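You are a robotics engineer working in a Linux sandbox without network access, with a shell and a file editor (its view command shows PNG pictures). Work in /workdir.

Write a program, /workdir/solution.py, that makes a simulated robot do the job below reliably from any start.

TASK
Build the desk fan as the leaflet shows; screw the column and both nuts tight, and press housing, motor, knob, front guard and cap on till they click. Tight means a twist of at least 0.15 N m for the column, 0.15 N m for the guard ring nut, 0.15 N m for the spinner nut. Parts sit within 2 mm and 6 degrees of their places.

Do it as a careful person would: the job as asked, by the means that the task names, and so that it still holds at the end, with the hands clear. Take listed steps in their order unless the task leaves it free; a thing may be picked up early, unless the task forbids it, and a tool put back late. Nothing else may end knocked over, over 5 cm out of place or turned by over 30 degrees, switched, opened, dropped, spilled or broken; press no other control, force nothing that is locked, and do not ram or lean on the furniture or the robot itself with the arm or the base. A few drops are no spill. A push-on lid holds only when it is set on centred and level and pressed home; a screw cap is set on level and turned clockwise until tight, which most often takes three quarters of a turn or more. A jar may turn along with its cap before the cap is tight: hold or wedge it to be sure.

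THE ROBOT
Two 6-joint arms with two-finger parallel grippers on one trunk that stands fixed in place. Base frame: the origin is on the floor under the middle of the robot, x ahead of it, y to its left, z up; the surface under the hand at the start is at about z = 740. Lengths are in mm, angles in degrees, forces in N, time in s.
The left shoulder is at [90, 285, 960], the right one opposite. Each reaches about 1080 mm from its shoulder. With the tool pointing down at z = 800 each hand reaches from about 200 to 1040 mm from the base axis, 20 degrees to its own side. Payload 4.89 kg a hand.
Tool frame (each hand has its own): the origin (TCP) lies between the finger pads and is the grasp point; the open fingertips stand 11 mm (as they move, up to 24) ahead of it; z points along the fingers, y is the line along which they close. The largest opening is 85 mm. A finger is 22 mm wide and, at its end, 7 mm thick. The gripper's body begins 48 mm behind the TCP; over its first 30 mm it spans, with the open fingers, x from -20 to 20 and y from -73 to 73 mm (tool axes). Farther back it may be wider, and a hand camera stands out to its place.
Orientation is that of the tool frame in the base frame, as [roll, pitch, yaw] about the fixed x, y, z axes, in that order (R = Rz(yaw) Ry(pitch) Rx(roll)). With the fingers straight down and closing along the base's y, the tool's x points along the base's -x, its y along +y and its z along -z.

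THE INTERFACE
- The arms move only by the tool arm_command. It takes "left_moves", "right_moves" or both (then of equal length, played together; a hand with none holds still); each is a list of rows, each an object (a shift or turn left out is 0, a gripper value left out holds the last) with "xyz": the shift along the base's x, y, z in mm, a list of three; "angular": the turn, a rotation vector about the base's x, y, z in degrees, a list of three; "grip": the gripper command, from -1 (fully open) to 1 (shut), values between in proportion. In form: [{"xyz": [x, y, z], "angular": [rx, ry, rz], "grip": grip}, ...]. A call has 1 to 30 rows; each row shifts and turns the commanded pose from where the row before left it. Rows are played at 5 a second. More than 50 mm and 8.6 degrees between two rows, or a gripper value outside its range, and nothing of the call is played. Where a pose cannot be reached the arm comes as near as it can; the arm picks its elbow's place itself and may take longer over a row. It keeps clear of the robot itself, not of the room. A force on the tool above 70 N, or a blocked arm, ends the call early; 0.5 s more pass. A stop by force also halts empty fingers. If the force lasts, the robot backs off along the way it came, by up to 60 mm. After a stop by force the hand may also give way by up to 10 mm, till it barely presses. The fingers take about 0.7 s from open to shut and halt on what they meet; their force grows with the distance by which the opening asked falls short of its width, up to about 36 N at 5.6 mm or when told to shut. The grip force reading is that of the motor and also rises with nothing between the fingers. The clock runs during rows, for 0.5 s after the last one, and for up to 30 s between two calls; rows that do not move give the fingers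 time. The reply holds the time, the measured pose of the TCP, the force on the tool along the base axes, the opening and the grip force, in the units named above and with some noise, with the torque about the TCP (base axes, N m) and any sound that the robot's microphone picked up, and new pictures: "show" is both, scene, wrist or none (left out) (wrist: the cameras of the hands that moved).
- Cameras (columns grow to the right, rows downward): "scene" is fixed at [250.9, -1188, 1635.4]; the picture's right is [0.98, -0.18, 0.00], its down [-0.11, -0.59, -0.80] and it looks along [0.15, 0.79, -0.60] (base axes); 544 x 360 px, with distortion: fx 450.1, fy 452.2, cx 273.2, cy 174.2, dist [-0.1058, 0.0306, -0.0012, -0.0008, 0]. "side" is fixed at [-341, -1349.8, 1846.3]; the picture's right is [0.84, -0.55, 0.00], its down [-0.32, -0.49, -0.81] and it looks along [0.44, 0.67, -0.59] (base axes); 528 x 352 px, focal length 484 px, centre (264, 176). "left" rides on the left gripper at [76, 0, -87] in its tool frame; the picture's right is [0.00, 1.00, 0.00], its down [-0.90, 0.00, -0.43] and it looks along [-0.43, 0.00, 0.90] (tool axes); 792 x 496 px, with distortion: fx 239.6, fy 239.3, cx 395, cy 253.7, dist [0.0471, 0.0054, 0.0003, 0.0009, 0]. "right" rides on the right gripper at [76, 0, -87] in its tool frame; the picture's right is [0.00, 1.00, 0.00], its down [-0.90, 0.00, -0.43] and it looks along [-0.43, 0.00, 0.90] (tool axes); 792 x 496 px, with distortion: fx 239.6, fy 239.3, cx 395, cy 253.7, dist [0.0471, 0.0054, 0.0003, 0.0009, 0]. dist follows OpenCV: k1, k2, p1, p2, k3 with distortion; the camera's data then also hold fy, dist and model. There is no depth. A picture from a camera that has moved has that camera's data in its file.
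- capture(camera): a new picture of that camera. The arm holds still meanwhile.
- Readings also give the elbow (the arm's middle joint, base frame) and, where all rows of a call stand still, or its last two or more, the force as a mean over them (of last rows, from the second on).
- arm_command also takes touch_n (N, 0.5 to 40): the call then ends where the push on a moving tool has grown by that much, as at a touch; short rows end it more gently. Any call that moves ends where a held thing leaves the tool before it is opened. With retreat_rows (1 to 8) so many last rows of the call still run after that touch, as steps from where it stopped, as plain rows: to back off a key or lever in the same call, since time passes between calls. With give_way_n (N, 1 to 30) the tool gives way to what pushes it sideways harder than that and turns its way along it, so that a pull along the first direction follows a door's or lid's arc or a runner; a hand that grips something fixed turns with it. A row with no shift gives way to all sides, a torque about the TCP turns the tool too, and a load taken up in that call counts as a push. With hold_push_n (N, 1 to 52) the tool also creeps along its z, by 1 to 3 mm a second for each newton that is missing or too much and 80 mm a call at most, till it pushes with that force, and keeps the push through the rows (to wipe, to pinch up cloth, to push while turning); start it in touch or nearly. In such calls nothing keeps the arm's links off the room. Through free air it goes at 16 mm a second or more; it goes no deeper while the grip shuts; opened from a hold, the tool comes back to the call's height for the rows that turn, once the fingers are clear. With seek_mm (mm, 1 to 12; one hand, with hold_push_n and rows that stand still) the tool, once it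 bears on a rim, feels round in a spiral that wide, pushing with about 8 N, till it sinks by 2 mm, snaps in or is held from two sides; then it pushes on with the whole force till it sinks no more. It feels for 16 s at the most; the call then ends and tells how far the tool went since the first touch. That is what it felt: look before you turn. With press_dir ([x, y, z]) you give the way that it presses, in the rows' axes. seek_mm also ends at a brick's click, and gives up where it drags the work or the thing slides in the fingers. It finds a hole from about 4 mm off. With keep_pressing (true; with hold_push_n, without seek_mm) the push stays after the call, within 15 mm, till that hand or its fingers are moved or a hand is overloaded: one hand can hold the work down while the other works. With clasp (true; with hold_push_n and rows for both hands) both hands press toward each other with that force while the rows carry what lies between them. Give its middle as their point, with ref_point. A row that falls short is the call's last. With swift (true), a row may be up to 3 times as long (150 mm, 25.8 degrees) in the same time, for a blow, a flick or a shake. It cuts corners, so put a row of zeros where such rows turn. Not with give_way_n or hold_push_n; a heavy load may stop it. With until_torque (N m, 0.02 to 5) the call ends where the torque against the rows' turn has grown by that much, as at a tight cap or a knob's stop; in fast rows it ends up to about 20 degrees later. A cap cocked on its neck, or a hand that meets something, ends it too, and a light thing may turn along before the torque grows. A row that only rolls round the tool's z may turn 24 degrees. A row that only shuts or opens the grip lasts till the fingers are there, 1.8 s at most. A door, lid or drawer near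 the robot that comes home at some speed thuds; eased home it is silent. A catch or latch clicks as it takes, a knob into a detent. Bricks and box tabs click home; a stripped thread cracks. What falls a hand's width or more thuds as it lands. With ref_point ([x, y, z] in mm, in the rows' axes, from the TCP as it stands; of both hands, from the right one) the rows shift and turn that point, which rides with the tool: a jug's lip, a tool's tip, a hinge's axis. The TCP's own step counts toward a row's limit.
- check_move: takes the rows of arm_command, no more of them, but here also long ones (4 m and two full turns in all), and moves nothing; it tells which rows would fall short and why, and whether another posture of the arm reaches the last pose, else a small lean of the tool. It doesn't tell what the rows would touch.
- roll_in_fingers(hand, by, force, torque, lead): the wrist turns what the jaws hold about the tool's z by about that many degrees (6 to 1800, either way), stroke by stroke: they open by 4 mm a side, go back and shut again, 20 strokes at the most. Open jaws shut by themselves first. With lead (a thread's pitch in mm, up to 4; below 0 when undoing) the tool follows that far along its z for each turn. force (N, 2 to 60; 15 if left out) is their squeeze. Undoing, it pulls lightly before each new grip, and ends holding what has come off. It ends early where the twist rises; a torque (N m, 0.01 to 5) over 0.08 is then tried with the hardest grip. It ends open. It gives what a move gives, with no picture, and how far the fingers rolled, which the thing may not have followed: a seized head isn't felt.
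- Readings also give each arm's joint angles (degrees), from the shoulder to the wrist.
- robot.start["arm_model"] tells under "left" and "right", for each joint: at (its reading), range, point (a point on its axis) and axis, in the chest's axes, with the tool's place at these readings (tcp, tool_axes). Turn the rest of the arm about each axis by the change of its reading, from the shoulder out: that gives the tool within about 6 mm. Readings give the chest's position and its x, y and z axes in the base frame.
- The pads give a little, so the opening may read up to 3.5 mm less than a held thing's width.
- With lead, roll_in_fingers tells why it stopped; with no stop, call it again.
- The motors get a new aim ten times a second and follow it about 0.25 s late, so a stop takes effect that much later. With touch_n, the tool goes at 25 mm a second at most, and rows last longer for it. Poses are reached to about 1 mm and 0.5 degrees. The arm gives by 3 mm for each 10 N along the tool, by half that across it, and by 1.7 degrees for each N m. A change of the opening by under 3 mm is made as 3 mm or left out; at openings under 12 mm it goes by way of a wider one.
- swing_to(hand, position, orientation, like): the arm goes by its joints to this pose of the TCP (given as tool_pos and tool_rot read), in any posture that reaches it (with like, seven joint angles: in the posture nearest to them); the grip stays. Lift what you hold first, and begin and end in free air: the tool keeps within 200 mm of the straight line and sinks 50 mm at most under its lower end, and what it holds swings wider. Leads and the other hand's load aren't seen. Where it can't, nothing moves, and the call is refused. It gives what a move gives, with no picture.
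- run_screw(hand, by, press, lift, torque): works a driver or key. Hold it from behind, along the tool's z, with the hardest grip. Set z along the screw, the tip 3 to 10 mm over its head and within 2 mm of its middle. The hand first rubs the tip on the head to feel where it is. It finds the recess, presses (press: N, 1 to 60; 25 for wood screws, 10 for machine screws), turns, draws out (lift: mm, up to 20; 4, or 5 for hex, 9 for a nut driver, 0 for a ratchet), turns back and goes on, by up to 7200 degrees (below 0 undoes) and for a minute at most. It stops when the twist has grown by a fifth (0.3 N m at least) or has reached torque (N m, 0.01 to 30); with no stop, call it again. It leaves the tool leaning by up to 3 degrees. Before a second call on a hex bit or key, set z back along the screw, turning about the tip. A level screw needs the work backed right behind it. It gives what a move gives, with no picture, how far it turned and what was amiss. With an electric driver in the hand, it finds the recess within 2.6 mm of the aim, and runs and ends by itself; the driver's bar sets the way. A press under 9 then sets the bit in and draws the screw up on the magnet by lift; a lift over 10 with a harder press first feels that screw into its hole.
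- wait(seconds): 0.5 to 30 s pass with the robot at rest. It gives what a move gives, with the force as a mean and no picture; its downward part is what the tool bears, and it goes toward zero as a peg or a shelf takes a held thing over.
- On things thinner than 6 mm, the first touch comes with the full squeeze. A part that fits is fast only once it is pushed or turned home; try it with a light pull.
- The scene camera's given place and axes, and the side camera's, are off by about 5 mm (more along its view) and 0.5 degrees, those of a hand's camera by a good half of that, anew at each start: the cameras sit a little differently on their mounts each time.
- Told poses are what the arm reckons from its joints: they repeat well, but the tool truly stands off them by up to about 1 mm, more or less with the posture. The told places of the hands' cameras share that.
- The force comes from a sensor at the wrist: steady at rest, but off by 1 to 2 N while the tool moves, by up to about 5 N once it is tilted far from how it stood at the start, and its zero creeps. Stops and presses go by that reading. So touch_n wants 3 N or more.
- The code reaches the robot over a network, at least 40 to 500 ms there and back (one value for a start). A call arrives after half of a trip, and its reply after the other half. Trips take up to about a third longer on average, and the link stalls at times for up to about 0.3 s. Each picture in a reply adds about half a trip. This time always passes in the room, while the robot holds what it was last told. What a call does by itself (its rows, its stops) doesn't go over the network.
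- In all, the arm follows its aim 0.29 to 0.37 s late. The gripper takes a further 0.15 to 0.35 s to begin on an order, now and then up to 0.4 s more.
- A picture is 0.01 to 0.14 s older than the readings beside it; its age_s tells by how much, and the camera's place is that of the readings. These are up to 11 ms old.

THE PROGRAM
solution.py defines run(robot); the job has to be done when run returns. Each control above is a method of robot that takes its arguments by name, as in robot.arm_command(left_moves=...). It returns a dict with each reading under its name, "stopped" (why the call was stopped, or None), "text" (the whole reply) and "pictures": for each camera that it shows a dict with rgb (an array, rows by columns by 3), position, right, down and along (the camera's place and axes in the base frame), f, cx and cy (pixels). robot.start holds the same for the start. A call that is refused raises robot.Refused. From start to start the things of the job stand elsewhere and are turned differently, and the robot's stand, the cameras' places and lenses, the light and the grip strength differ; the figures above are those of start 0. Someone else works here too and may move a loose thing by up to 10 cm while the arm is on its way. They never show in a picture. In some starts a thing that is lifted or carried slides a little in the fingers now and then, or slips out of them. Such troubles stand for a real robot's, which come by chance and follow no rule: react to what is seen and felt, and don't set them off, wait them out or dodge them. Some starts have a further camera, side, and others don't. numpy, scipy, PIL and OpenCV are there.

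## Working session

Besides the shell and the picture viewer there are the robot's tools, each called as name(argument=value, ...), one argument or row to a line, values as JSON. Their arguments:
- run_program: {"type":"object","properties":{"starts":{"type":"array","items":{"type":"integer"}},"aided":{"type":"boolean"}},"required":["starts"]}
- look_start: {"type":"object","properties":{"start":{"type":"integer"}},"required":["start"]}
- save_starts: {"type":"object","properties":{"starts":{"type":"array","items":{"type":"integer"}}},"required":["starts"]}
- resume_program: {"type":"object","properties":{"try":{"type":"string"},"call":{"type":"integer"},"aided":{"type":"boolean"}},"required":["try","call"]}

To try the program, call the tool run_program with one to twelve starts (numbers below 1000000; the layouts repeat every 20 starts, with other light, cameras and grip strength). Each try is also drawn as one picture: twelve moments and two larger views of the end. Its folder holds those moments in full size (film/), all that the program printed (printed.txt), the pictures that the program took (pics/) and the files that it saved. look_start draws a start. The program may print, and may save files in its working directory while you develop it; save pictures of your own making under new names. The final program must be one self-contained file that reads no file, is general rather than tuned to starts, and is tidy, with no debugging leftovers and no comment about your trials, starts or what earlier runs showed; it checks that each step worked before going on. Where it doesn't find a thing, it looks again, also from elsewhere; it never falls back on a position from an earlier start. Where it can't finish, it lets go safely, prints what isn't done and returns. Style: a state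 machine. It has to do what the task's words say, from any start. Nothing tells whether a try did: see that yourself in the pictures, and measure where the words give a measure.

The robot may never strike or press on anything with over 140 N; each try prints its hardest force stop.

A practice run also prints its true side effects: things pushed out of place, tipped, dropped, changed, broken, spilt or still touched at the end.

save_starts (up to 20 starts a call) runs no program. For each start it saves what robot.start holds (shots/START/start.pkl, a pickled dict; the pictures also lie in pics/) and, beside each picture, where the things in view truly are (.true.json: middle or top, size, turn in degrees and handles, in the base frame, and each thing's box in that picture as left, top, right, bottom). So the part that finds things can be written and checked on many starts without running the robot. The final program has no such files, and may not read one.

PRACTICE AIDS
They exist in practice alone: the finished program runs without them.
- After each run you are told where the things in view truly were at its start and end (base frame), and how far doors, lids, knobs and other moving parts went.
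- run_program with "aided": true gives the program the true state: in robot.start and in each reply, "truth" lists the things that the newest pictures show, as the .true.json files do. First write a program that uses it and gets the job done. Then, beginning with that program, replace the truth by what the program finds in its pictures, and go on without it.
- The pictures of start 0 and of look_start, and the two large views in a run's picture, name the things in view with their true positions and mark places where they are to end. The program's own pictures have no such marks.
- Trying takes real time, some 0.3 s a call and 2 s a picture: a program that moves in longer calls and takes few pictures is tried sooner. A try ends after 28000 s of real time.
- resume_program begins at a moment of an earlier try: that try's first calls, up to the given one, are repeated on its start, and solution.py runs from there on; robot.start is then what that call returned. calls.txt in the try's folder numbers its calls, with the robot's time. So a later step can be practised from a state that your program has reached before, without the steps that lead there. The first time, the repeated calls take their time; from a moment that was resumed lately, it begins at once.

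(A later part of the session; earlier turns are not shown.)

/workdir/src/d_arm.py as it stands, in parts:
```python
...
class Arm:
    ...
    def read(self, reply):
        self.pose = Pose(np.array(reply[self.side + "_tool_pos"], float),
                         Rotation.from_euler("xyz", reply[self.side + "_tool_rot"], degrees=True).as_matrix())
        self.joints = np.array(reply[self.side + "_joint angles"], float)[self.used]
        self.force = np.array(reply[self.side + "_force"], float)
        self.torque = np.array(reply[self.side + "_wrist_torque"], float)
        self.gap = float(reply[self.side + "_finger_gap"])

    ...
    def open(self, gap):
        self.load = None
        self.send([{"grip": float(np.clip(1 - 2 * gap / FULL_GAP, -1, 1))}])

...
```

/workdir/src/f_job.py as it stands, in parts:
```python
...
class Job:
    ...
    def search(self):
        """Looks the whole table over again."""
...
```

run_program(
  starts=[119,135,130,149,152,151,157,125,158,150],
  aided=true,
)

```text
start 119: the program ran to its end; ended at 1306 s after 580 calls; force stops 0; side effects: none; picture: runs/048_start119/film.png
truly, at the start (base frame, mm): desk fan base middle [547.0, 24.0, 769.0], turned 159.0 degrees; ballast weight middle [503.0, 241.0, 751.0], turned 5.0 degrees; ballast weight middle [600.0, 234.0, 751.0], turned 144.0 degrees; battery pack middle [629.0, 364.0, 751.0], turned 109.0 degrees; speed switch middle [549.0, 229.0, 759.0], turned 15.0 degrees; base cover middle [739.0, 146.0, 755.0], turned -67.0 degrees; rear guard middle [754.0, 361.0, 760.0], turned -94.0 degrees; propeller middle [693.0, -226.0, 752.0], turned -83.0 degrees; column middle [560.0, 340.0, 754.0], turned 19.0 degrees; speed knob middle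 [807.0, -1.0, 747.0], turned -80.0 degrees; motor housing middle [526.0, -136.0, 770.0], turned -71.0 degrees; desk fan motor middle [558.0, -244.0, 754.0], turned 19.0 degrees; guard ring nut middle [566.0, -323.0, 746.0], turned -95.0 degrees; spinner nut middle [556.0, -394.0, 749.0], turned -80.0 degrees; front guard middle [699.0, -405.0, 767.0], turned -85.0 degrees; hub cap middle [744.0, -89.0, 747.0], turned 94.0 degrees
truly, at the end (base frame, mm): desk fan base middle [548.0, 25.0, 769.0], turned 158.0 degrees; ballast weight middle [518.0, 37.0, 755.0], turned 158.0 degrees; ballast weight middle [577.0, 13.0, 755.0], turned -22.0 degrees; battery pack middle [535.0, -6.0, 755.0], turned -22.0 degrees; speed switch middle [561.0, 58.0, 763.0], turned -112.0 degrees; base cover middle [548.0, 24.0, 769.0], turned 156.0 degrees; rear guard middle [549.0, 25.0, 904.0], turned -138.0 degrees; propeller middle [550.0, 25.0, 924.0], turned -76.0 degrees; column middle [548.0, 25.0, 817.0], turned -157.0 degrees; speed knob middle [561.0, 58.0, 782.0], turned -101.0 degrees; motor housing middle [548.0, 25.0, 869.0], turned -67.0 degrees; desk fan motor middle [548.0, 25.0, 910.0], turned -86.0 degrees; guard ring nut middle [548.0, 25.0, 893.0], turned -60.0 degrees; spinner nut middle [548.0, 25.0, 945.0], turned -83.0 degrees; front guard middle [549.0, 25.0, 945.0], turned -48.0 degrees; hub cap middle [549.0, 25.0, 970.0], turned 101.0 degrees
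the fan is built

start 135: the program ran to its end; ended at 1229 s after 727 calls; force stops 0; side effects: none; picture: runs/048_start135/film.png
truly, at the start (base frame, mm): desk fan base middle [407.0, -36.0, 769.0], turned -92.0 degrees; ballast weight middle [284.0, 75.0, 751.0], turned 154.0 degrees; ballast weight middle [405.0, 75.0, 751.0], turned -11.0 degrees; battery pack middle [349.0, 214.0, 751.0], turned 177.0 degrees; speed switch middle [274.0, 363.0, 759.0], turned -110.0 degrees; base cover middle [524.0, 123.0, 755.0], turned -171.0 degrees; rear guard middle [577.0, 323.0, 760.0], turned -87.0 degrees; propeller middle [537.0, -196.0, 752.0], turned 119.0 degrees; column middle [387.0, 303.0, 754.0], turned -160.0 degrees; speed knob middle [517.0, 13.0, 747.0], turned -139.0 degrees; motor housing middle [279.0, -123.0, 770.0], turned -75.0 degrees; desk fan motor middle [347.0, -208.0, 778.0], turned -124.0 degrees; guard ring nut middle [333.0, -290.0, 746.0], turned -95.0 degrees; spinner nut middle [309.0, -355.0, 749.0], turned -83.0 degrees; front guard middle [491.0, -398.0, 767.0], turned -81.0 degrees; hub cap middle [572.0, -70.0, 747.0], turned -93.0 degrees
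truly, at the end (base frame, mm): desk fan base middle [419.0, -39.0, 769.0], turned -92.0 degrees; ballast weight middle [417.0, -71.0, 755.0], turned -92.0 degrees; ballast weight middle [420.0, -7.0, 755.0], turned -92.0 degrees; battery pack middle [452.0, -40.0, 755.0], turned 88.0 degrees; speed switch middle [383.0, -37.0, 763.0], turned 88.0 degrees; base cover middle [419.0, -39.0, 769.0], turned -93.0 degrees; rear guard middle [419.0, -40.0, 904.0], turned -136.0 degrees; propeller middle [417.0, -39.0, 924.0], turned 116.0 degrees; column middle [419.0, -39.0, 817.0], turned -70.0 degrees; speed knob middle [383.0, -37.0, 782.0], turned -80.0 degrees; motor housing middle [419.0, -39.0, 869.0], turned -78.0 degrees; desk fan motor middle [419.0, -39.0, 910.0], turned -115.0 degrees; guard ring nut middle [419.0, -39.0, 893.0], turned -86.0 degrees; spinner nut middle [419.0, -39.0, 945.0], turned -89.0 degrees; front guard middle [419.0, -40.0, 945.0], turned -36.0 degrees; hub cap middle [419.0, -40.0, 970.0], turned -64.0 degrees
verify: the speed switch does not show in its seat
the fan is built

start 130: the program ran to its end; ended at 1286 s after 624 calls; force stops 0; side effects: none; picture: runs/048_start130/film.png
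truly, at the start (base frame, mm): desk fan base middle [699.0, -8.0, 769.0], turned -88.0 degrees; ballast weight middle [587.0, 56.0, 751.0], turned -63.0 degrees; ballast weight middle [685.0, 455.0, 751.0], turned 62.0 degrees; battery pack middle [545.0, 131.0, 751.0], turned -72.0 degrees; speed switch middle [594.0, 385.0, 759.0], turned -135.0 degrees; base cover middle [738.0, 151.0, 755.0], turned -75.0 degrees; rear guard middle [765.0, 320.0, 760.0], turned -90.0 degrees; propeller middle [807.0, -169.0, 752.0], turned -104.0 degrees; column middle [616.0, 316.0, 754.0], turned -171.0 degrees; speed knob middle [850.0, 13.0, 747.0], turned -62.0 degrees; motor housing middle [628.0, -175.0, 770.0], turned -137.0 degrees; desk fan motor middle [701.0, -128.0, 778.0], turned -67.0 degrees; guard ring nut middle [609.0, -295.0, 746.0], turned -180.0 degrees; spinner nut middle [592.0, -371.0, 749.0], turned -76.0 degrees; front guard middle [808.0, -373.0, 767.0], turned -53.0 degrees; hub cap middle [841.0, -50.0, 747.0], turned -85.0 degrees
truly, at the end (base frame, mm): desk fan base middle [701.0, -9.0, 769.0], turned -88.0 degrees; ballast weight middle [700.0, 23.0, 755.0], turned -88.0 degrees; ballast weight middle [701.0, -41.0, 755.0], turned 92.0 degrees; battery pack middle [734.0, -8.0, 755.0], turned -88.0 degrees; speed switch middle [665.0, -10.0, 763.0], turned -177.0 degrees; base cover middle [700.0, -9.0, 769.0], turned -87.0 degrees; rear guard middle [701.0, -8.0, 904.0], turned -125.0 degrees; propeller middle [702.0, -10.0, 924.0], turned -102.0 degrees; column middle [701.0, -9.0, 817.0], turned -125.0 degrees; speed knob middle [665.0, -10.0, 782.0], turned -77.0 degrees; motor housing middle [701.0, -9.0, 869.0], turned -123.0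 degrees; desk fan motor middle [701.0, -9.0, 910.0], turned -68.0 degrees; guard ring nut middle [701.0, -9.0, 893.0], turned -161.0 degrees; spinner nut middle [701.0, -9.0, 945.0], turned -85.0 degrees; front guard middle [701.0, -8.0, 945.0], turned -20.0 degrees; hub cap middle [701.0, -8.0, 970.0], turned -64.0 degrees
pick: the fingers did not close on the ballast weight
the fan is built

start 149: the program ran to its end; ended at 1260 s after 620 calls; force stops 0; side effects: none; picture: runs/048_start149/film.png
truly, at the start (base frame, mm): desk fan base middle [580.0, 12.0, 769.0], turned 155.0 degrees; ballast weight middle [722.0, -59.0, 751.0], turned 14.0 degrees; ballast weight middle [753.0, 2.0, 751.0], turned -90.0 degrees; battery pack middle [640.0, 176.0, 751.0], turned -145.0 degrees; speed switch middle [690.0, 336.0, 759.0], turned 14.0 degrees; base cover middle [828.0, 127.0, 755.0], turned 66.0 degrees; rear guard middle [895.0, 345.0, 760.0], turned -73.0 degrees; propeller middle [850.0, -177.0, 752.0], turned 10.0 degrees; column middle [755.0, 371.0, 754.0], turned -110.0 degrees; speed knob middle [895.0, -16.0, 747.0], turned -155.0 degrees; motor housing middle [628.0, -131.0, 770.0], turned -93.0 degrees; desk fan motor middle [654.0, -228.0, 754.0], turned -151.0 degrees; guard ring nut middle [625.0, -310.0, 746.0], turned -83.0 degrees; spinner nut middle [578.0, -248.0, 749.0], turned -44.0 degrees; front guard middle [861.0, -372.0, 767.0], turned -66.0 degrees; hub cap middle [881.0, -73.0, 747.0], turned 96.0 degrees
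truly, at the end (base frame, mm): desk fan base middle [582.0, 10.0, 769.0], turned 155.0 degrees; battery pack middle [568.0, -21.0, 755.0], turned -25.0 degrees; speed switch middle [596.0, 42.0, 763.0], turned 65.0 degrees; base cover middle [581.0, 10.0, 769.0], turned 155.0 degrees; rear guard middle [581.0, 10.0, 904.0], turned -111.0 degrees; propeller middle [582.0, 12.0, 924.0], turned 9.0 degrees; column middle [582.0, 10.0, 817.0], turned 134.0 degrees; speed knob middle [596.0, 42.0, 782.0], turned -178.0 degrees; motor housing middle [582.0, 10.0, 869.0], turned -79.0 degrees; desk fan motor middle [582.0, 10.0, 910.0], turned 136.0 degrees; guard ring nut middle [582.0, 10.0, 893.0], turned -62.0 degrees; spinner nut middle [582.0, 10.0, 945.0], turned -81.0 degrees; front guard middle [581.0, 10.0, 945.0], turned -36.0 degrees; hub cap middle [581.0, 10.0, 970.0], turned 96.0 degrees
inspect: the ballast weight is not where it was
the fan is built

start 152: the program ran to its end; ended at 1127 s after 540 calls; force stops 0; side effects: none; picture: runs/048_start152/film.png
truly, at the start (base frame, mm): desk fan base middle [598.0, 48.0, 769.0], turned -3.0 degrees; ballast weight middle [570.0, 209.0, 751.0], turned 95.0 degrees; ballast weight middle [517.0, 308.0, 751.0], turned -73.0 degrees; battery pack middle [621.0, 343.0, 751.0], turned -75.0 degrees; speed switch middle [494.0, 79.0, 759.0], turned 150.0 degrees; base cover middle [762.0, 143.0, 755.0], turned -168.0 degrees; rear guard middle [758.0, 357.0, 760.0], turned -103.0 degrees; propeller middle [702.0, -192.0, 752.0], turned 138.0 degrees; column middle [513.0, 376.0, 773.0], turned -111.0 degrees; speed knob middle [693.0, -1.0, 747.0], turned -102.0 degrees;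 motor housing middle [538.0, -150.0, 770.0], turned 95.0 degrees; desk fan motor middle [534.0, -255.0, 778.0], turned -109.0 degrees; guard ring nut middle [540.0, -337.0, 746.0], turned -74.0 degrees; spinner nut middle [459.0, -270.0, 749.0], turned -99.0 degrees; front guard middle [761.0, -381.0, 767.0], turned -107.0 degrees; hub cap middle [786.0, -62.0, 747.0], turned 60.0 degrees
truly, at the end (base frame, mm): desk fan base middle [605.0, 56.0, 769.0], turned -3.0 degrees; ballast weight middle [637.0, 55.0, 755.0], turned -3.0 degrees; ballast weight middle [573.0, 58.0, 755.0], turned -4.0 degrees; battery pack middle [607.0, 90.0, 755.0], turned -4.0 degrees; speed switch middle [604.0, 21.0, 763.0], turned -4.0 degrees; base cover middle [605.0, 57.0, 769.0], turned 0.0 degrees; rear guard middle [605.0, 56.0, 904.0], turned -130.0 degrees; propeller middle [604.0, 55.0, 924.0], turned 147.0 degrees; column middle [605.0, 56.0, 817.0], turned -153.0 degrees; speed knob middle [604.0, 21.0, 782.0], turned -28.0 degrees; motor housing middle [605.0, 56.0, 869.0], turned 104.0 degrees; desk fan motor middle [605.0, 56.0, 910.0], turned -86.0 degrees; guard ring nut middle [605.0, 56.0, 893.0], turned -59.0 degrees; spinner nut middle [605.0, 56.0, 945.0], turned -114.0 degrees; front guard middle [605.0, 56.0, 945.0], turned -67.0 degrees; hub cap middle [605.0, 56.0, 970.0], turned 69.0 degrees
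the fan is built

start 151: the program ran to its end; ended at 1160 s after 537 calls; force stops 0; side effects: none; picture: runs/048_start151/film.png
truly, at the start (base frame, mm): desk fan base middle [745.0, -30.0, 769.0], turned 0.0 degrees; ballast weight middle [590.0, -32.0, 751.0], turned 144.0 degrees; ballast weight middle [927.0, 29.0, 751.0], turned 47.0 degrees; battery pack middle [651.0, 337.0, 751.0], turned -178.0 degrees; speed switch middle [732.0, 74.0, 759.0], turned 159.0 degrees; base cover middle [857.0, 147.0, 755.0], turned -14.0 degrees; rear guard middle [914.0, 323.0, 760.0], turned 100.0 degrees; propeller middle [866.0, -177.0, 752.0], turned -83.0 degrees; column middle [596.0, 360.0, 773.0], turned -58.0 degrees; speed knob middle [841.0, 3.0, 747.0], turned -91.0 degrees; motor housing middle [625.0, -115.0, 770.0], turned -78.0 degrees; desk fan motor middle [688.0, -237.0, 778.0], turned -70.0 degrees; guard ring nut middle [646.0, -318.0, 746.0], turned -122.0 degrees; spinner nut middle [656.0, -415.0, 749.0], turned -90.0 degrees; front guard middle [787.0, -401.0, 767.0], turned -83.0 degrees; hub cap middle [905.0, -60.0, 747.0], turned 20.0 degrees
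truly, at the end (base frame, mm): desk fan base middle [748.0, -23.0, 769.0], turned -3.0 degrees; ballast weight middle [717.0, -21.0, 755.0], turned -3.0 degrees; battery pack middle [750.0, 11.0, 755.0], turned 177.0 degrees; base cover middle [749.0, -22.0, 769.0], turned -4.0 degrees; rear guard middle [748.0, -22.0, 904.0], turned 62.0 degrees; propeller middle [750.0, -23.0, 924.0], turned -81.0 degrees; column middle [748.0, -23.0, 817.0], turned -105.0 degrees; speed knob middle [746.0, -58.0, 782.0], turned -80.0 degrees; motor housing middle [748.0, -23.0, 869.0], turned -84.0 degrees; desk fan motor middle [748.0, -23.0, 910.0], turned -60.0 degrees; guard ring nut middle [748.0, -23.0, 893.0], turned -114.0 degrees; spinner nut middle [748.0, -23.0, 945.0], turned -97.0 degrees; front guard middle [748.0, -22.0, 945.0], turned -51.0 degrees; hub cap middle [748.0, -22.0, 970.0], turned 62.0 degrees
the fan is built

start 157: the program ran to its end; ended at 1463 s after 709 calls; force stops 0; side effects: none; picture: runs/048_start157/film.png
truly, at the start (base frame, mm): desk fan base middle [675.0, -11.0, 769.0], turned -77.0 degrees; ballast weight middle [532.0, -22.0, 751.0], turned 90.0 degrees; ballast weight middle [532.0, 199.0, 751.0], turned -69.0 degrees; battery pack middle [544.0, 362.0, 751.0], turned 47.0 degrees; speed switch middle [630.0, 301.0, 759.0], turned -152.0 degrees; base cover middle [741.0, 159.0, 755.0], turned -91.0 degrees; rear guard middle [826.0, 354.0, 760.0], turned -66.0 degrees; propeller middle [721.0, -178.0, 752.0], turned -30.0 degrees; column middle [606.0, 358.0, 773.0], turned -53.0 degrees; speed knob middle [780.0, 38.0, 747.0], turned 114.0 degrees; motor housing middle [540.0, -98.0,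 770.0], turned -113.0 degrees; desk fan motor middle [591.0, -232.0, 754.0], turned 138.0 degrees; guard ring nut middle [551.0, -331.0, 746.0], turned -83.0 degrees; spinner nut middle [601.0, -407.0, 749.0], turned -114.0 degrees; front guard middle [765.0, -364.0, 767.0], turned -91.0 degrees; hub cap middle [861.0, -25.0, 747.0], turned -80.0 degrees
truly, at the end (base frame, mm): desk fan base middle [681.0, 4.0, 769.0], turned -79.0 degrees; ballast weight middle [688.0, -27.0, 755.0], turned -79.0 degrees; ballast weight middle [674.0, 35.0, 755.0], turned -79.0 degrees; battery pack middle [713.0, 11.0, 755.0], turned -79.0 degrees; speed switch middle [646.0, -3.0, 763.0], turned 11.0 degrees; base cover middle [681.0, 4.0, 769.0], turned -78.0 degrees; rear guard middle [681.0, 4.0, 904.0], turned -96.0 degrees; propeller middle [683.0, 5.0, 924.0], turned -39.0 degrees; column middle [681.0, 4.0, 817.0], turned -101.0 degrees; speed knob middle [646.0, -3.0, 782.0], turned 82.0 degrees; motor housing middle [681.0, 4.0, 869.0], turned -121.0 degrees; desk fan motor middle [681.0, 4.0, 910.0], turned -69.0 degrees; guard ring nut middle [681.0, 4.0, 893.0], turned -78.0 degrees; spinner nut middle [681.0, 4.0, 945.0], turned -108.0 degrees; front guard middle [681.0, 4.0, 945.0], turned -66.0 degrees; hub cap middle [681.0, 4.0, 970.0], turned -48.0 degrees
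verify: the speed switch does not show in its seat
inspect: the base cover is not where it was
the fan is built

start 125: the program ran to its end; ended at 1604 s after 711 calls; force stops 0; side effects: none; picture: runs/048_start125/film.png
truly, at the start (base frame, mm): desk fan base middle [584.0, 37.0, 769.0], turned 31.0 degrees; ballast weight middle [746.0, 101.0, 751.0], turned -128.0 degrees; ballast weight middle [667.0, 170.0, 751.0], turned 15.0 degrees; battery pack middle [607.0, 205.0, 751.0], turned -136.0 degrees; speed switch middle [783.0, -79.0, 759.0], turned -25.0 degrees; base cover middle [853.0, 151.0, 755.0], turned 0.0 degrees; rear guard middle [822.0, 364.0, 760.0], turned -106.0 degrees; propeller middle [836.0, -181.0, 752.0], turned -160.0 degrees; column middle [677.0, 356.0, 754.0], turned 53.0 degrees; speed knob middle [734.0, -72.0, 747.0], turned -54.0 degrees; motor housing middle [655.0, -104.0, 770.0], turned -161.0 degrees; desk fan motor middle [644.0, -246.0, 754.0], turned -34.0 degrees; guard ring nut middle [659.0, -329.0, 746.0], turned -38.0 degrees; spinner nut middle [787.0, -287.0, 749.0], turned -80.0 degrees; front guard middle [804.0, -404.0, 767.0], turned -82.0 degrees; hub cap middle [786.0, 7.0, 747.0], turned -101.0 degrees
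truly, at the end (base frame, mm): desk fan base middle [587.0, 42.0, 769.0], turned 30.0 degrees; ballast weight middle [614.0, 57.0, 755.0], turned -150.0 degrees; ballast weight middle [559.0, 26.0, 755.0], turned -150.0 degrees; battery pack middle [569.0, 70.0, 755.0], turned -150.0 degrees; speed switch middle [605.0, 10.0, 763.0], turned -150.0 degrees; base cover middle [587.0, 41.0, 769.0], turned 30.0 degrees; rear guard middle [587.0, 42.0, 904.0], turned -141.0 degrees; propeller middle [587.0, 40.0, 924.0], turned -147.0 degrees; column middle [587.0, 42.0, 817.0], turned -142.0 degrees; speed knob middle [605.0, 10.0, 782.0], turned -99.0 degrees; motor housing middle [587.0, 42.0, 869.0], turned -148.0 degrees; desk fan motor middle [587.0, 42.0, 910.0], turned 139.0 degrees; guard ring nut middle [587.0, 42.0, 893.0], turned -30.0 degrees; spinner nut middle [587.0, 42.0, 945.0], turned -80.0 degrees; front guard middle [587.0, 42.0, 945.0], turned -38.0 degrees; hub cap middle [587.0, 42.0, 970.0], turned -86.0 degrees
insert: the base cover does not go into its seat
inspect: the rear guard is not where it was
the fan is built

start 158: the program ran to its end; ended at 1808 s after 744 calls; force stops 0; side effects: none; picture: runs/048_start158/film.png
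truly, at the start (base frame, mm): desk fan base middle [542.0, 57.0, 769.0], turned -47.0 degrees; ballast weight middle [545.0, 201.0, 751.0], turned -77.0 degrees; ballast weight middle [579.0, 261.0, 751.0], turned 21.0 degrees; battery pack middle [524.0, 267.0, 751.0], turned 179.0 degrees; speed switch middle [603.0, 457.0, 759.0], turned 26.0 degrees; base cover middle [725.0, 129.0, 755.0], turned -85.0 degrees; rear guard middle [731.0, 321.0, 760.0], turned 5.0 degrees; propeller middle [704.0, -156.0, 752.0], turned 101.0 degrees; column middle [550.0, 388.0, 754.0], turned 81.0 degrees; speed knob middle [712.0, -28.0, 747.0], turned -101.0 degrees; motor housing middle [536.0, -90.0, 770.0], turned 178.0 degrees; desk fan motor middle [572.0, -222.0, 754.0], turned -84.0 degrees; guard ring nut middle [481.0, -246.0, 746.0], turned -76.0 degrees; spinner nut middle [550.0, -324.0, 749.0], turned 171.0 degrees; front guard middle [754.0, -369.0, 767.0], turned -78.0 degrees; hub cap middle [784.0, -23.0, 747.0], turned -169.0 degrees
truly, at the end (base frame, mm): desk fan base middle [544.0, 51.0, 769.0], turned -49.0 degrees; ballast weight middle [522.0, 76.0, 755.0], turned -49.0 degrees; ballast weight middle [564.0, 27.0, 755.0], turned -50.0 degrees; battery pack middle [569.0, 73.0, 755.0], turned 130.0 degrees; speed switch middle [516.0, 28.0, 763.0], turned 42.0 degrees; base cover middle [544.0, 51.0, 769.0], turned -48.0 degrees; rear guard middle [544.0, 51.0, 904.0], turned -31.0 degrees; propeller middle [542.0, 52.0, 924.0], turned 108.0 degrees; column middle [544.0, 51.0, 817.0], turned -140.0 degrees; speed knob middle [516.0, 28.0, 782.0], turned -77.0 degrees; motor housing middle [544.0, 51.0, 869.0], turned -174.0 degrees; desk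 fan motor middle [544.0, 51.0, 910.0], turned 168.0 degrees; guard ring nut middle [544.0, 51.0, 893.0], turned -73.0 degrees; spinner nut middle [544.0, 51.0, 945.0], turned 177.0 degrees; front guard middle [544.0, 51.0, 945.0], turned -40.0 degrees; hub cap middle [544.0, 51.0, 970.0], turned -164.0 degrees
verify: the cover sits turned against the base
pick: the fingers did not close on the motor
carry: the hub cap slipped out of the fingers
the fan is built

start 150: the program ran to its end; ended at 1501 s after 610 calls; force stops 0; side effects: none; picture: runs/048_start150/film.png
truly, at the start (base frame, mm): desk fan base middle [699.0, -8.0, 769.0], turned -88.0 degrees; ballast weight middle [587.0, 56.0, 751.0], turned -63.0 degrees; ballast weight middle [685.0, 455.0, 751.0], turned 62.0 degrees; battery pack middle [545.0, 131.0, 751.0], turned -72.0 degrees; speed switch middle [594.0, 385.0, 759.0], turned -135.0 degrees; base cover middle [738.0, 151.0, 755.0], turned -75.0 degrees; rear guard middle [765.0, 320.0, 760.0], turned -90.0 degrees; propeller middle [807.0, -169.0, 752.0], turned -104.0 degrees; column middle [616.0, 316.0, 754.0], turned -171.0 degrees; speed knob middle [850.0, 13.0, 747.0], turned -62.0 degrees; motor housing middle [628.0, -175.0, 770.0], turned -137.0 degrees; desk fan motor middle [701.0, -128.0, 778.0], turned -67.0 degrees; guard ring nut middle [609.0, -295.0, 746.0], turned -180.0 degrees; spinner nut middle [592.0, -371.0, 749.0], turned -76.0 degrees; front guard middle [808.0, -373.0, 767.0], turned -53.0 degrees; hub cap middle [841.0, -50.0, 747.0], turned -85.0 degrees
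truly, at the end (base frame, mm): desk fan base middle [641.0, -15.0, 769.0], turned -90.0 degrees; ballast weight middle [641.0, -47.0, 755.0], turned 90.0 degrees; ballast weight middle [641.0, 17.0, 755.0], turned 91.0 degrees; battery pack middle [674.0, -15.0, 755.0], turned -90.0 degrees; speed switch middle [605.0, -15.0, 763.0], turned -90.0 degrees; base cover middle [641.0, -15.0, 769.0], turned -90.0 degrees; rear guard middle [641.0, -15.0, 904.0], turned -116.0 degrees; propeller middle [643.0, -16.0, 924.0], turned -99.0 degrees; column middle [641.0, -15.0, 817.0], turned -147.0 degrees; speed knob middle [605.0, -15.0, 782.0], turned -77.0 degrees; motor housing middle [641.0, -15.0, 869.0], turned -127.0 degrees; desk fan motor middle [641.0, -15.0, 910.0], turned -57.0 degrees; guard ring nut middle [641.0, -15.0, 893.0], turned -164.0 degrees; spinner nut middle [641.0, -15.0, 945.0], turned -72.0 degrees; front guard middle [641.0, -15.0, 945.0], turned -25.0 degrees; hub cap middle [641.0, -15.0, 970.0], turned -48.0 degrees
set_up: the fan's base is not where it was
the fan is built
```

```bash
cd /workdir && python3 dev/st.py 048; for s in 135 157; do echo == $s; grep -B7 'SETBACK the speed switch' runs/048_start$s/log.txt | cut -c1-220; done; echo == 130; grep -B8 -A6 'SETBACK' runs/048_start130/log.txt | cut -c1-220
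```

```text
048_start119 [15] finish c578 t1296 real  | 
048_start125 [15] finish c710 t1598 real  |  [4] !insert: does not go into its seat t0  [9] !inspect: guard is not where it was t0s.60 t0
048_start130 [15] finish c622 t1277 real  |  [1] !pick:id not close on the weight t0 t0
048_start135 [15] finish c726 t1225 real  |  [2] !verify: does not show in its seat t4z4 aside0 t0
048_start149 [15] finish c618 t1251 real  |  [1] !inspect:weight is not where it was t0 t0
048_start150 [15] finish c609 t1496 real  |  [0] !set_up:s base is not where it was
048_start151 [15] finish c535 t1150 real  | 
048_start152 [15] finish c539 t1122 real  | 
048_start157 [15] finish c707 t1453 real  |  [2] !verify: does not show in its seat t1z4 t47z5 aside89 t89 aside0 t0  [4] !inspect:cover is not where it was t0 t0
048_start158 [15] finish c742 t1798 real  |  [4] !verify:ts turned against the base t1z14  [8] !pick:did not close on the motor t91 t90 aside0 t0  [14] !carry:slipped out of the fingers t0
== 135
[2] insert c180 t297 real 343 
      c185 r 8x {'touch_n': 4} p[372.3, -39.1, 789.1] r[179.9, 0.3, 88.4] F[-1.3, 1.0, -0.3] T[-0.05, -0.1, 0.01] g20.0 stopped in row 5 (right hand): the force on the tool changed by as much as was asked; the commanded 
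    v044 slide 3.2 gap 20.0 err [0.5, -1.3, -0.2] tyaw 179.0 tilt 1 foot 750.0
[2] release c186 t304 real 348 h 4.1 (start 4 home 4)
      c187 r 1x {} p[372.0, -39.2, 789.2] r[179.9, 0.3, 88.4] F[-3.0, 0.2, -0.4] T[-0.06, -0.1, 0.03] g29.6
[2] verify c188 t306 real 349 
    v045 locate fan ok at [411.5, -37.5] yaw -91.2 moved 3.1 sup 0.87 sight 0.83 col 1.00/0.00 err [0.5, -1.5, 0.0] tyaw -92.0 tilt 0 foot 740.0
  SETBACK the speed switch does not show in its seat
== 157
      c121 l 4x {'hold_push_n': 8, 'seek_mm': 4} p[639.1, -11.0, 782.4] r[179.7, 0.2, -76.7] F[-10.2, 0.2, 10.4] T[0.02, 0.13, -0.05] g20.1 the left tool went since the first touch: [-1.6, 9.1, 0.0]
      c124 l 3x {'touch_n': 4} p[640.6, -10.4, 782.6] r[179.9, -0.2, -76.8] F[-2.2, -1.3, 1.3] T[-0.13, -0.03, -0.04] g20.1 stopped in row 3 (left hand): the force on the tool changed by as much as was asked; the command
[2] release c124 t281 real 336 h 3.8 (start 4 home 4)
      c125 l 1x {} p[641.7, -10.0, 782.3] r[-179.8, 0.1, -76.8] F[-2.4, 1.0, -0.3] T[-0.11, -0.09, 0.01] g29.4
[2] verify c126 t284 real 338 
    v041 locate fan ok at [678.1, 2.2] yaw -78.2 moved 11.3 sup 0.86 sight 0.87 col 0.86/0.00 err [0.1, 1.2, 0.0] tyaw -78.0 tilt 0 foot 740.0
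    v042 locate fan ok at [678.3, 2.3] yaw -78.2 moved 0.2 sup 0.78 sight 0.81 col 0.74/0.00 err [0.3, 1.3, 0.0] tyaw -78.0 tilt 0 foot 740.0
  SETBACK the speed switch does not show in its seat
== 130
[1] prepare c102 t232 real 286 
[1] inspect c102 t232 real 286 
      c103 l 1x {} p[702.3, -85.1, 817.9] r[-180.0, -0.1, 92.1] F[-0.2, 0.3, 0.1] T[-0.05, -0.04, -0.01] g72.4
    v036 locate ballast weight ok at [587.1, 55.3] yaw 117.3 moved 1.6 sup 0.89 sight 1.00 col 1.00/1.00 err [0.1, -0.7, 0.0] tyaw -63.0 tilt 0 foot 740.0
[1] pick c105 t236 real 288 left ballast weight tilt 0 aside None
      c111 l 5x {'touch_n': 5} p[585.4, 57.7, 772.8] r[179.8, -0.1, 117.4] F[0.1, 0.2, 0.4] T[-0.02, 0.01, 0.0] g72.4
      c112 l 1x {} p[585.4, 57.8, 772.8] r[179.8, -0.1, 117.4] F[0.0, 0.2, 0.2] T[-0.02, 0.01, 0.0] g0.0
      c113 l 1x {} p[585.4, 57.8, 772.8] r[179.8, -0.1, 117.4] F[-0.2, -0.1, 0.1] T[0.02, -0.03, 0.0] g64.0
  SETBACK the fingers did not close on the ballast weight
[1] recover c113 t248 real 291 
      c115 l 1x {} p[585.4, 57.8, 772.8] r[179.8, -0.1, 117.4] F[0.1, -0.1, 0.0] T[0.01, 0.01, 0.0] g64.0
[1] study c116 t252 real 293 
      c117 l 1x {} p[585.0, 57.9, 813.0] r[179.8, -0.1, 117.4] F[0.0, 0.2, -0.7] T[-0.03, -0.02, -0.01] g84.7
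    case_041 ballast weight 5 views spot [587.0, 55.0, 755.0] FOUND [634.0, 115.0, 751.0] t0 score 0.83 err [0.3, -0.8, 0.0] tyaw -59.0 tilt 0 foot 740.0
      c128 l 1x {} p[592.7, 36.1, 858.0] r[-179.9, 0.1, -74.7] F[-0.6, 0.4, 0.2] T[-0.07, -0.11, 0.0] g84.7
```

```bash
cd /workdir && for s in 135 157; do echo == $s; awk '/^\[1\] verify/{p=1} /^\[2\] release/{if(p) exit} p' runs/048_start$s/log.txt | cut -c1-200; done
```

```text
== 135
[1] verify c109 t221 real 302 
    v034 locate fan ok at [407.7, -35.4] yaw -91.7 moved 0.4 sup 0.92 sight 0.84 col 1.00/0.00 err [-0.3, 0.6, 0.0] tyaw -92.0 tilt 0 foot 740.0
[1] advance c111 t223 real 303 
[2] choose c111 t223 real 303 now [([407.0, -68.0, 755.0], 0), ([409.0, -4.0, 755.0], 0)]
[2] study c111 t223 real 303 
      c112 l 1x {} p[410.5, 40.2, 824.7] r[179.9, 0.5, -91.7] F[-0.2, 0.3, -0.1] T[-0.05, -0.03, 0.01] g85.1
      check left hand would fall short: row 3, 4, 5, 6, 7, 8, 9, 10, 11, 12 (row 3: the arm would meet the robot's body; short by 6.0 mm and 6.0 degrees; no clear posture reaches the last pose from he
      check left hand would fall short: row 3, 4, 5, 6, 7, 8, 9, 10, 11, 12 (row 3: the arm would meet the robot's body; short by 4.0 mm and 3.0 degrees; no clear posture reaches the last pose from he
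      check left hand would fall short: row 2, 3, 4, 5, 6, 7, 8, 9, 10, 11, 12 (row 2: the arm would meet the robot's body; short by 5.0 mm and 3.0 degrees; no clear posture reaches the last pose from
      check left hand would fall short: row 4, 5, 6, 7, 8, 9, 10, 11, 12, 13 (row 4: the arm would meet the robot's body; short by 4.0 mm and 6.0 degrees; no clear posture reaches the last pose from h
      check left hand would fall short: row 3, 4, 5, 6, 7, 8, 9, 10, 11, 12, 13 (row 3: the arm would meet the robot's body; short by 3.0 mm and 3.0 degrees; no clear posture reaches the last pose fro
      check left hand would fall short: row 13, 14 (row 13: the arm would meet the robot's body; short by 9.0 mm and 7.0 degrees; no clear posture reaches the last pose from here; it does with the too
      check left hand would fall short: row 14 (row 14: the arm would meet the robot's body; short by 101.0 mm and 0.0 degrees; no clear posture reaches the last pose from here; it does with the tool 
      check left hand would fall short: row 10, 11, 12, 13, 14 (row 10: the arm would meet the robot's body; short by 11.0 mm and 8.0 degrees; no clear posture reaches the last pose from here; it does
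      check left hand would fall short: row 14, 15 (row 14: the arm would meet the robot's body; short by 15.0 mm and 7.0 degrees; no clear posture reaches the last pose from here; it does with the to
      check left hand would fall short: row 12, 13, 14, 15, 16, 17, 18, 19, 20, 21, 22 (row 12: the arm would meet the robot's body; short by 7.0 mm and 2.0 degrees; no clear posture reaches the last 
      check left hand would fall short: row 14, 15, 16 (row 14: the arm would meet the robot's body; short by 5.0 mm and 1.0 degrees; no clear posture reaches the last pose from here; it does with the
      check left hand would fall short: row 14 (row 14: the arm would meet the robot's body; short by 101.0 mm and 0.0 degrees; no clear posture reaches the last pose from here; it does with the tool 
      check left hand would fall short: row 15 (row 15: the arm would meet the robot's body; short by 100.0 mm and 0.0 degrees; no clear posture reaches the last pose from here; it does with the tool 
      check left hand would fall short: row 22 (row 22: the arm would meet the robot's body; short by 100.0 mm and 0.0 degrees; no clear posture reaches the last pose from here; it does with the tool 
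      check left hand would fall short: row 16 (row 16: the arm would meet the robot's body; short by 101.0 mm and 0.0 degrees; no clear posture reaches the last pose from here; it does with the tool 
      check left hand would fall short: row 3, 4, 5, 6, 7, 8, 9, 10, 11, 12, 13, 14, 15, 16, 17 (row 3: the arm would meet the robot's body; short by 5.0 mm and 7.0 degrees; no clear posture reaches t
      check left hand would fall short: row 2, 3, 4, 5, 6, 7, 8, 9, 10, 11, 12, 13, 14, 15, 16, 17 (row 2: the arm would meet the robot's body; short by 4.0 mm and 4.0 degrees; no clear posture reache
      check left hand would fall short: row 15, 16, 17 (row 15: the arm would meet the robot's body; short by 7.0 mm and 7.0 degrees; no clear posture reaches the last pose from here; it does with the
      check left hand would fall short: row 4, 5, 6, 7, 8, 9, 10, 11, 12, 13, 14, 15, 16, 17, 18 (row 4: the arm would meet the robot's body; short by 4.0 mm and 7.0 degrees; no clear posture reaches 
      check left hand would fall short: row 16, 17, 18, 19 (row 16: the arm would meet the robot's body; short by 6.0 mm and 7.0 degrees; no clear posture reaches the last pose from here; it does with
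      check left hand would fall short: row 7, 8, 9, 10, 11, 12, 13, 14, 15, 16, 17, 18, 19 (row 7: the arm would meet the robot's body; short by 3.0 mm and 3.0 degrees; no clear posture reaches the l
      check left hand would fall short: row 17, 18, 19 (row 17: the arm would meet the robot's body; short by 4.0 mm and 6.0 degrees; no clear posture reaches the last pose from here; it does with the
      check left hand would fall short: row 7, 8, 9, 10, 11, 12, 13, 14, 15, 16, 17, 18, 19 (row 7: the arm would meet the robot's body; short by 2.0 mm and 3.0 degrees; no clear posture reaches the l
      check left hand would fall short: row 17, 18, 19 (row 17: the arm would meet the robot's body; short by 5.0 mm and 3.0 degrees; no clear posture reaches the last pose from here; it does with the
      check left hand would fall short: row 14, 15, 16 (row 14: the arm would meet the robot's body; short by 5.0 mm and 2.0 degrees; no clear posture reaches the last pose from here; it does with the
      check left hand would fall short: row 17, 18, 19 (row 17: the arm would meet the robot's body; short by 6.0 mm and 6.0 degrees; no clear posture reaches the last pose from here; it does with the
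      check left hand would fall short: row 18, 19 (row 18: the arm would meet the robot's body; short by 7.0 mm and 5.0 degrees; no clear posture reaches the last pose from here; it does with the too
      check left hand would fall short: row 15, 16 (row 15: the arm would meet the robot's body; short by 6.0 mm and 2.0 degrees; no clear posture reaches the last pose from here; it does with the too
    case_039 speed switch 5 views spot [283.0, 360.0, 750.0] FOUND [275.0, 362.0, 760.0] t0 score 1.09 err [0.8, -0.7, 0.5] tyaw -110.0 tilt 0 foot 740.0
[2] choose c161 t259 real 326 now [([407.0, -68.0, 755.0], 0), ([409.0, -4.0, 755.0], 0)]
[2] prepare c161 t259 real 326 
[2] inspect c161 t259 real 326 
      c165 r 1x {} p[428.8, -371.9, 1198.6] r[179.9, -0.1, 179.9] F[-0.6, 0.2, 0.1] T[-0.03, -0.09, 0.01] g35.9
    v040 locate fan ok at [408.4, -37.1] yaw -91.5 moved 1.9 sup 0.93 sight 0.89 col 1.00/0.00 err [0.4, -1.1, 0.0] tyaw -92.0 tilt 0 foot 740.0
    v041 locate speed switch ok at [275.4, 361.3] yaw -110.0 moved 1.1 sup 0.71 sight 1.00 col 0.99/0.09 err [1.4, -1.7, 0.5] tyaw -110.0 tilt 0 foot 740.0
[2] pick c170 t282 real 335 right speed switch tilt 0 aside None
      c174 r 8x {'touch_n': 5} p[278.2, 360.2, 778.7] r[180.0, 0.0, 159.8] F[-0.9, 0.7, 0.5] T[-0.11, -0.14, 0.01] g35.9
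      c175 r 1x {} p[278.2, 360.2, 778.9] r[180.0, 0.0, 159.8] F[-0.8, 0.4, 1.1] T[-0.06, -0.12, 0.01] g20.0
[2] carry c176 t290 real 338 
      c179 r 8x {'touch_n': 5} p[372.1, -38.9, 797.1] r[180.0, -0.4, 88.4] F[-0.8, 0.4, 0.5] T[-0.06, -0.14, 0.02] g20.0
[2] insert c180 t297 real 343 
      c185 r 8x {'touch_n': 4} p[372.3, -39.1, 789.1] r[179.9, 0.3, 88.4] F[-1.3, 1.0, -0.3] T[-0.05, -0.1, 0.01] g20.0 stopped in row 5 (right hand): the force on the tool changed by as much as was a
    v044 slide 3.2 gap 20.0 err [0.5, -1.3, -0.2] tyaw 179.0 tilt 1 foot 750.0
== 157
[1] verify c96 t221 real 300 
    v035 locate fan ok at [675.2, -8.8] yaw -77.1 moved 0.3 sup 0.89 sight 0.85 col 0.89/0.00 err [0.2, 1.2, 0.0] tyaw -77.0 tilt 0 foot 740.0
[1] advance c98 t224 real 302 
[2] choose c98 t224 real 302 now [([683.0, -40.0, 755.0], 0), ([668.0, 22.0, 755.0], 0)]
[2] prepare c98 t224 real 302 
[2] inspect c98 t224 real 302 
      c99 l 1x {} p[691.9, -83.4, 824.1] r[-180.0, 0.1, 102.8] F[0.7, -0.2, 0.6] T[0.04, 0.11, 0.0] g36.3
    v036 locate speed switch ok at [629.7, 301.4] yaw 27.5 moved 1.2 sup 0.71 sight 1.00 col 1.00/0.47 err [-0.3, 0.4, 0.5] tyaw -152.0 tilt 0 foot 740.0
[2] pick c101 t230 real 304 left speed switch tilt 0 aside None
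      c104 l 8x {'touch_n': 5} p[628.9, 304.5, 778.6] r[180.0, 0.0, 117.3] F[-1.0, -0.4, 0.9] T[0.07, -0.14, -0.01] g36.3
      c105 l 1x {} p[629.0, 304.8, 778.8] r[-179.9, 0.4, 117.3] F[-1.1, -0.4, 1.2] T[0.09, -0.17, 0.0] g20.1
[2] carry c106 t238 real 307 
      c108 l 8x {'touch_n': 5} p[641.2, -19.6, 796.1] r[179.9, 0.0, -77.0] F[-0.5, 0.5, 0.0] T[-0.06, -0.07, 0.0] g20.1
[2] insert c109 t247 real 313 
      c114 l 7x {'touch_n': 4} p[640.7, -19.1, 790.3] r[179.9, 0.0, -77.0] F[-0.2, -0.1, 1.5] T[0.0, -0.05, 0.01] g20.1 stopped in row 4 (left hand): the force on the tool changed by as much as was as
    v039 slide -2.0 gap 20.1 err [0.9, -0.1, -1.0] tyaw 14.0 tilt 1 foot 752.0
      c116 l 4x {'hold_push_n': 8} p[640.9, -19.3, 790.2] r[-180.0, 0.1, -77.0] F[-1.3, 0.5, 7.8] T[0.11, -0.03, 0.02] g20.1
      c119 l 5x {'touch_n': 4} p[640.9, -20.2, 788.6] r[179.8, 0.0, -77.0] F[-0.3, 0.4, 0.5] T[-0.06, -0.04, -0.01] g20.1 stopped in row 3 (left hand): the force on the tool changed by as much as was 
    v040 slide 0.8 gap 20.1 err [0.7, -0.0, -0.2] tyaw 13.0 tilt 1 foot 751.0
      c121 l 4x {'hold_push_n': 8, 'seek_mm': 4} p[639.1, -11.0, 782.4] r[179.7, 0.2, -76.7] F[-10.2, 0.2, 10.4] T[0.02, 0.13, -0.05] g20.1 the left tool went since the first touch: [-1.6, 9.1, 0.0]
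      c124 l 3x {'touch_n': 4} p[640.6, -10.4, 782.6] r[179.9, -0.2, -76.8] F[-2.2, -1.3, 1.3] T[-0.13, -0.03, -0.04] g20.1 stopped in row 3 (left hand): the force on the tool changed by as much as wa
```

```bash
cd /workdir && cat > dev/catch.py <<'E'
import re,glob,sys,collections
C=collections.defaultdict(list); N=collections.Counter()
for d in sorted(sum((glob.glob(f'/workdir/runs/{p}_*') for p in sys.argv[1:]),[])):
    cur=None; ev=None; L=open(d+'/log.txt').read().split('\n')
    for i,l in enumerate(L):
        m=re.match(r'\[(\d+)\] (\w+) c',l)
        if m:
            if ev and ev[1]:
                nxt=' '.join(x for x in L[i:i+14]); 
                stop=re.search(r'\] (advance|recover)',' '.join(L[i:]))
                C[ev[0]].append(d.split('/')[-1].replace('_start','.')+':'+''.join(ev[1])+('' if stop[1]=='advance' else '!FAIL'))
            ev=(int(m[1]),[]) if m[2]=='insert' else None
            if ev: N[ev[0]]+=1
        elif ev:
            s=re.search(r'slide (-?[\d.]+)',l)
            if s: ev[1].append(f'({s[1]})')
            elif 'seek_mm' in l: ev[1].append('S')
for k in sorted(N): print(k,N[k],len(C[k]),*C[k])
E
python3 dev/catch.py 036 040 043 044 048
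```

```text
0 41 14 036.28:(0.4) 040.30:(2.4)(2.4)S(2.8) 040.31:(2.4) 040.37:(2.0) 043.40:(2.0)(2.4)S 043.43:(-0.0) 043.46:(2.0)(2.0)S 043.48:(-2.0) 043.55:(0.8) 048.119:(-2.0) 048.135:(0.8) 048.151:(1.6) 048.157:(1.6) 048.158:(1.2)(1.2)S(0.8)(0.8)S
1 40 10 036.20:(-0.4) 036.21:(-0.0) 036.22:(-0.0) 036.24:(-0.0) 040.35:(-0.0) 043.44:(-0.0) 043.55:(1.2) 048.119:(2.0) 048.149:(-0.8) 048.150:(-0.8)
2 42 16 036.21:(0.4) 036.27:(-1.6) 036.29:(1.2) 040.30:(1.2)(0.4)S 040.34:(1.2) 040.35:(1.6) 043.47:(0.8) 043.48:(2.4) 043.49:(-0.0) 043.54:(-0.8) 048.119:(0.8) 048.125:(-1.2) 048.130:(0.4) 048.135:(3.2)!FAIL 048.152:(-1.6) 048.157:(-2.0)(0.8)S!FAIL
3 40 14 036.21:(1.6) 036.29:(-1.6)(-1.2)S 040.30:(0.4) 040.33:(-0.0) 043.40:(-2.0) 043.41:(2.8) 043.44:(4.8) 043.47:(3.6) 043.48:(-1.2) 043.54:(0.8)(0.4)S 044.45:(0.4) 048.125:(1.6)(1.2)S 048.149:(-2.0) 048.158:(-1.2)
4 44 11 036.22:(0.4) 036.29:(-0.0) 040.30:(0.8)(0.8) 040.31:(-0.0)(-0.0) 043.44:(0.4)(0.4) 043.54:(-1.2)(-1.2)(-0.4)!FAIL 043.54:(-0.0)(-0.0) 048.125:(0.8)(0.8)(0.8)(0.8)S(-0.0)(-0.0)(-0.0)(-0.0)S(0.4)(0.4)!FAIL 048.130:(0.4)(0.4) 048.152:(0.8)(0.8) 048.158:(1.2)(1.2)!FAIL
5 40 25 036.21:(-1.2)(-1.2)S 036.24:(-0.0) 036.25:(0.4) 036.27:(0.4) 040.30:(0.8) 040.31:(1.2) 040.35:(-0.8)(-0.8)S 040.36:(0.8) 040.38:(-0.0) 040.39:(-0.0) 043.40:(-0.4) 043.42:(1.2) 043.43:(-0.8) 043.44:(0.4) 043.48:(-0.4)(-0.4)S 043.49:(0.4) 043.54:(1.6)(0.8)S 044.45:(1.2)(1.6)S 048.125:(-1.2) 048.130:(0.4)(-0.0)S 048.135:(-0.0) 048.149:(-0.0) 048.150:(0.4) 048.152:(-1.2)(-1.2)S 048.158:(1.2)
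6 40 10 036.24:(4.0) 036.26:(0.4) 036.27:(9.2) 036.29:(-0.8) 040.38:(3.2) 040.39:(3.6) 043.49:(2.4)(2.4)S(2.4) 043.54:(-0.4) 043.55:(-0.0) 048.119:(-0.0)
7 40 22 036.20:(-0.0) 036.26:(-0.4) 036.27:(-0.0) 036.29:(0.4) 040.31:(-0.4) 040.32:(0.4) 040.33:(-0.0) 040.34:(0.4) 040.37:(-0.4) 040.39:(-0.4) 043.42:(-0.0) 043.43:(-0.4) 043.44:(-0.0) 043.54:(-0.0) 043.55:(-0.4) 044.45:(0.4) 048.119:(0.8) 048.125:(0.8) 048.150:(1.2) 048.152:(-0.4) 048.157:(0.8) 048.158:(0.8)
8 39 20 036.20:(0.4)(-0.0)S 036.22:(-0.0) 036.25:(-0.0) 036.26:(-0.4) 036.29:(-0.0) 040.30:(3.6) 040.31:(0.4) 040.32:(-0.8) 040.33:(-0.4) 040.37:(0.4) 040.39:(0.4) 043.42:(-0.4) 043.43:(-0.0) 043.44:(0.4) 043.55:(-0.0) 044.45:(-0.0)(0.4)S 048.125:(-0.4) 048.150:(0.4) 048.152:(-0.0) 048.158:(-0.4)
9 40 4 040.31:(-1.2) 040.32:(-2.0) 043.43:(-2.0)(-2.0)(-2.0)(-2.0)(-2.0)!FAIL 048.152:(-2.0)
10 39 0
11 39 8 036.22:(-0.0) 036.27:(0.8) 040.37:(0.8) 040.39:(-0.0) 043.42:(0.4) 043.44:(-0.0) 043.46:(-0.0) 043.55:(0.4)
12 39 14 036.21:(-0.8) 036.24:(0.4) 036.26:(1.2) 040.30:(1.6)!FAIL 040.36:(-0.0) 040.37:(0.4) 040.39:(-0.0) 043.40:(0.4) 043.42:(0.8) 043.54:(-0.8) 048.135:(0.4) 048.149:(-0.4) 048.152:(0.4) 048.157:(1.2)
13 39 0
14 38 10 036.21:(-2.0) 036.29:(0.4) 040.31:(-0.4) 043.54:(0.4) 043.55:(-0.0) 044.45:(0.4) 048.119:(-0.0) 048.125:(0.8) 048.135:(-0.8) 048.158:(-0.4)
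```

```bash
cd /workdir && cat runs/0{36,40,43,44,48}_*/log.txt | grep -oE '(sound|heard|hear)[^,;]*' | sed 's/[0-9.]\+/N/g' | sort | uniq -c | sort -rn | head; grep -c crack runs/0{36,40,43,44,48}_*/log.txt | grep -v ':0'; echo; awk '/\] tighten/{p=1} /\] verify/{p=0} p' runs/048_start152/log.txt | cut -c1-330; grep -h '\] release' runs/0{36,40,43,44,48}_*/log.txt | sed -E 's/\[([0-9]+)\].* h ([0-9.]+) \(start ([0-9.]+) home ([0-9.]+)\)/\1 \2 \4/' | awk '{d=$2-$3; if(!($1 in n)||d<lo[$1])lo[$1]=d; if(!($1 in n)||d>hi[$1])hi[$1]=d; n[$1]++} END{for(k=0;k<15;k++)print k,n[k],lo[k],hi[k]}'
```

```text
    196 heard: snap
      1 heard: thud stopped in row N (right hand): the held thing left the tool
      1 heard: thud

[6] tighten c249 t509 real 343 h 43.4 (start 47.3 home 44)
[6] wind_back c249 t509 real 343 
      c250 l 1x {} p[604.6, 50.4, 844.5] r[179.8, 0.0, -80.2] F[0.2, -0.1, -1.0] T[0.02, 0.04, -0.01] g38.4
      c252 l 1x {} p[604.8, 50.7, 844.7] r[179.8, 0.0, -39.9] F[0.2, 1.6, -0.2] T[0.02, -0.12, 0.02] g28.1
      c253 l 30x {'hold_push_n': 14, 'until_torque': 0.24} p[604.7, 50.4, 844.4] r[179.8, 0.0, -43.3] F[0.0, 1.0, -0.2] T[-0.11, -0.12, -0.08] g28.1 stopped in row 3 (left hand): the torque grew by the amount asked; the commanded pose is now the measured one
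[6] release c253 t514 real 347 h 43.1 (start 47.3 home 44)
      c254 l 1x {} p[604.7, 50.4, 844.3] r[179.8, 0.0, -42.6] F[-0.5, -0.5, -0.5] T[0.07, -0.07, -0.01] g38.4
[10] tighten c388 t794 real 528 h 146.7 (start 157 home 147)
[10] wind_back c388 t794 real 528 
      c389 r 1x {} p[605.2, 55.6, 910.9] r[-180.0, 0.0, -21.5] F[2.0, 0.3, 0.6] T[-0.05, 0.26, -0.01] g59.5
      c391 r 1x {} p[605.2, 55.6, 911.1] r[179.9, -0.1, -1.5] F[0.9, 0.4, 0.2] T[-0.05, 0.11, -0.01] g48.8
      c392 r 30x {'hold_push_n': 14, 'until_torque': 0.24} p[605.3, 55.8, 909.5] r[-180.0, -0.3, -4.6] F[1.7, -0.5, 0.1] T[0.13, 0.07, -0.17] g48.4 stopped in row 3 (right hand): the torque grew by the amount asked; the commanded pose is now the measured one
[10] release c392 t800 real 532 h 145.1 (start 157 home 147)
      c393 r 1x {} p[605.6, 55.8, 910.5] r[-180.0, -0.3, -4.4] F[1.6, -0.5, 0.0] T[0.07, 0.22, 0.0] g59.2
[12] tighten c483 t1015 real 720 h 195.7 (start 202 home 196)
[12] wind_back c483 t1015 real 720 
      c484 r 1x {} p[605.5, 56.5, 963.2] r[-180.0, 0.1, -67.7] F[1.0, -1.0, 0.5] T[0.14, 0.14, 0.0] g36.0
      c486 r 1x {} p[605.5, 56.5, 963.4] r[179.9, -0.1, 12.4] F[1.4, -0.6, 0.7] T[0.09, 0.17, 0.01] g24.8
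      c487 r 30x {'hold_push_n': 14, 'until_torque': 0.24} p[605.7, 56.6, 963.3] r[180.0, -0.2, -7.2] F[0.8, -0.3, 1.2] T[0.02, 0.16, -0.06] g24.8 stopped in row 6 (right hand): the torque grew by the amount asked; the commanded pose is now the measured one
[12] release c487 t1023 real 728 h 195.6 (start 202 home 196)
      c488 r 1x {} p[605.7, 56.6, 963.3] r[-180.0, -0.2, -7.0] F[1.0, -0.4, 0.4] T[0.06, 0.13, 0.01] g36.0
0 41 -0.1 0
1 40 -0.3 0
2 42 -0.4 0.1
3 40 -0.2 0
4 42 -1.6 0
5 40 -1.2 0.2
6 40 -1.4 0
7 40 -5.2 -0.1
8 39 -1.9 0
9 39 -2.7 0
10 39 -3.6 0.3
11 39 0 0
12 39 -3.9 -0.1
13 39 -2.4 0.1
14 38 -1.2 -0.2
```

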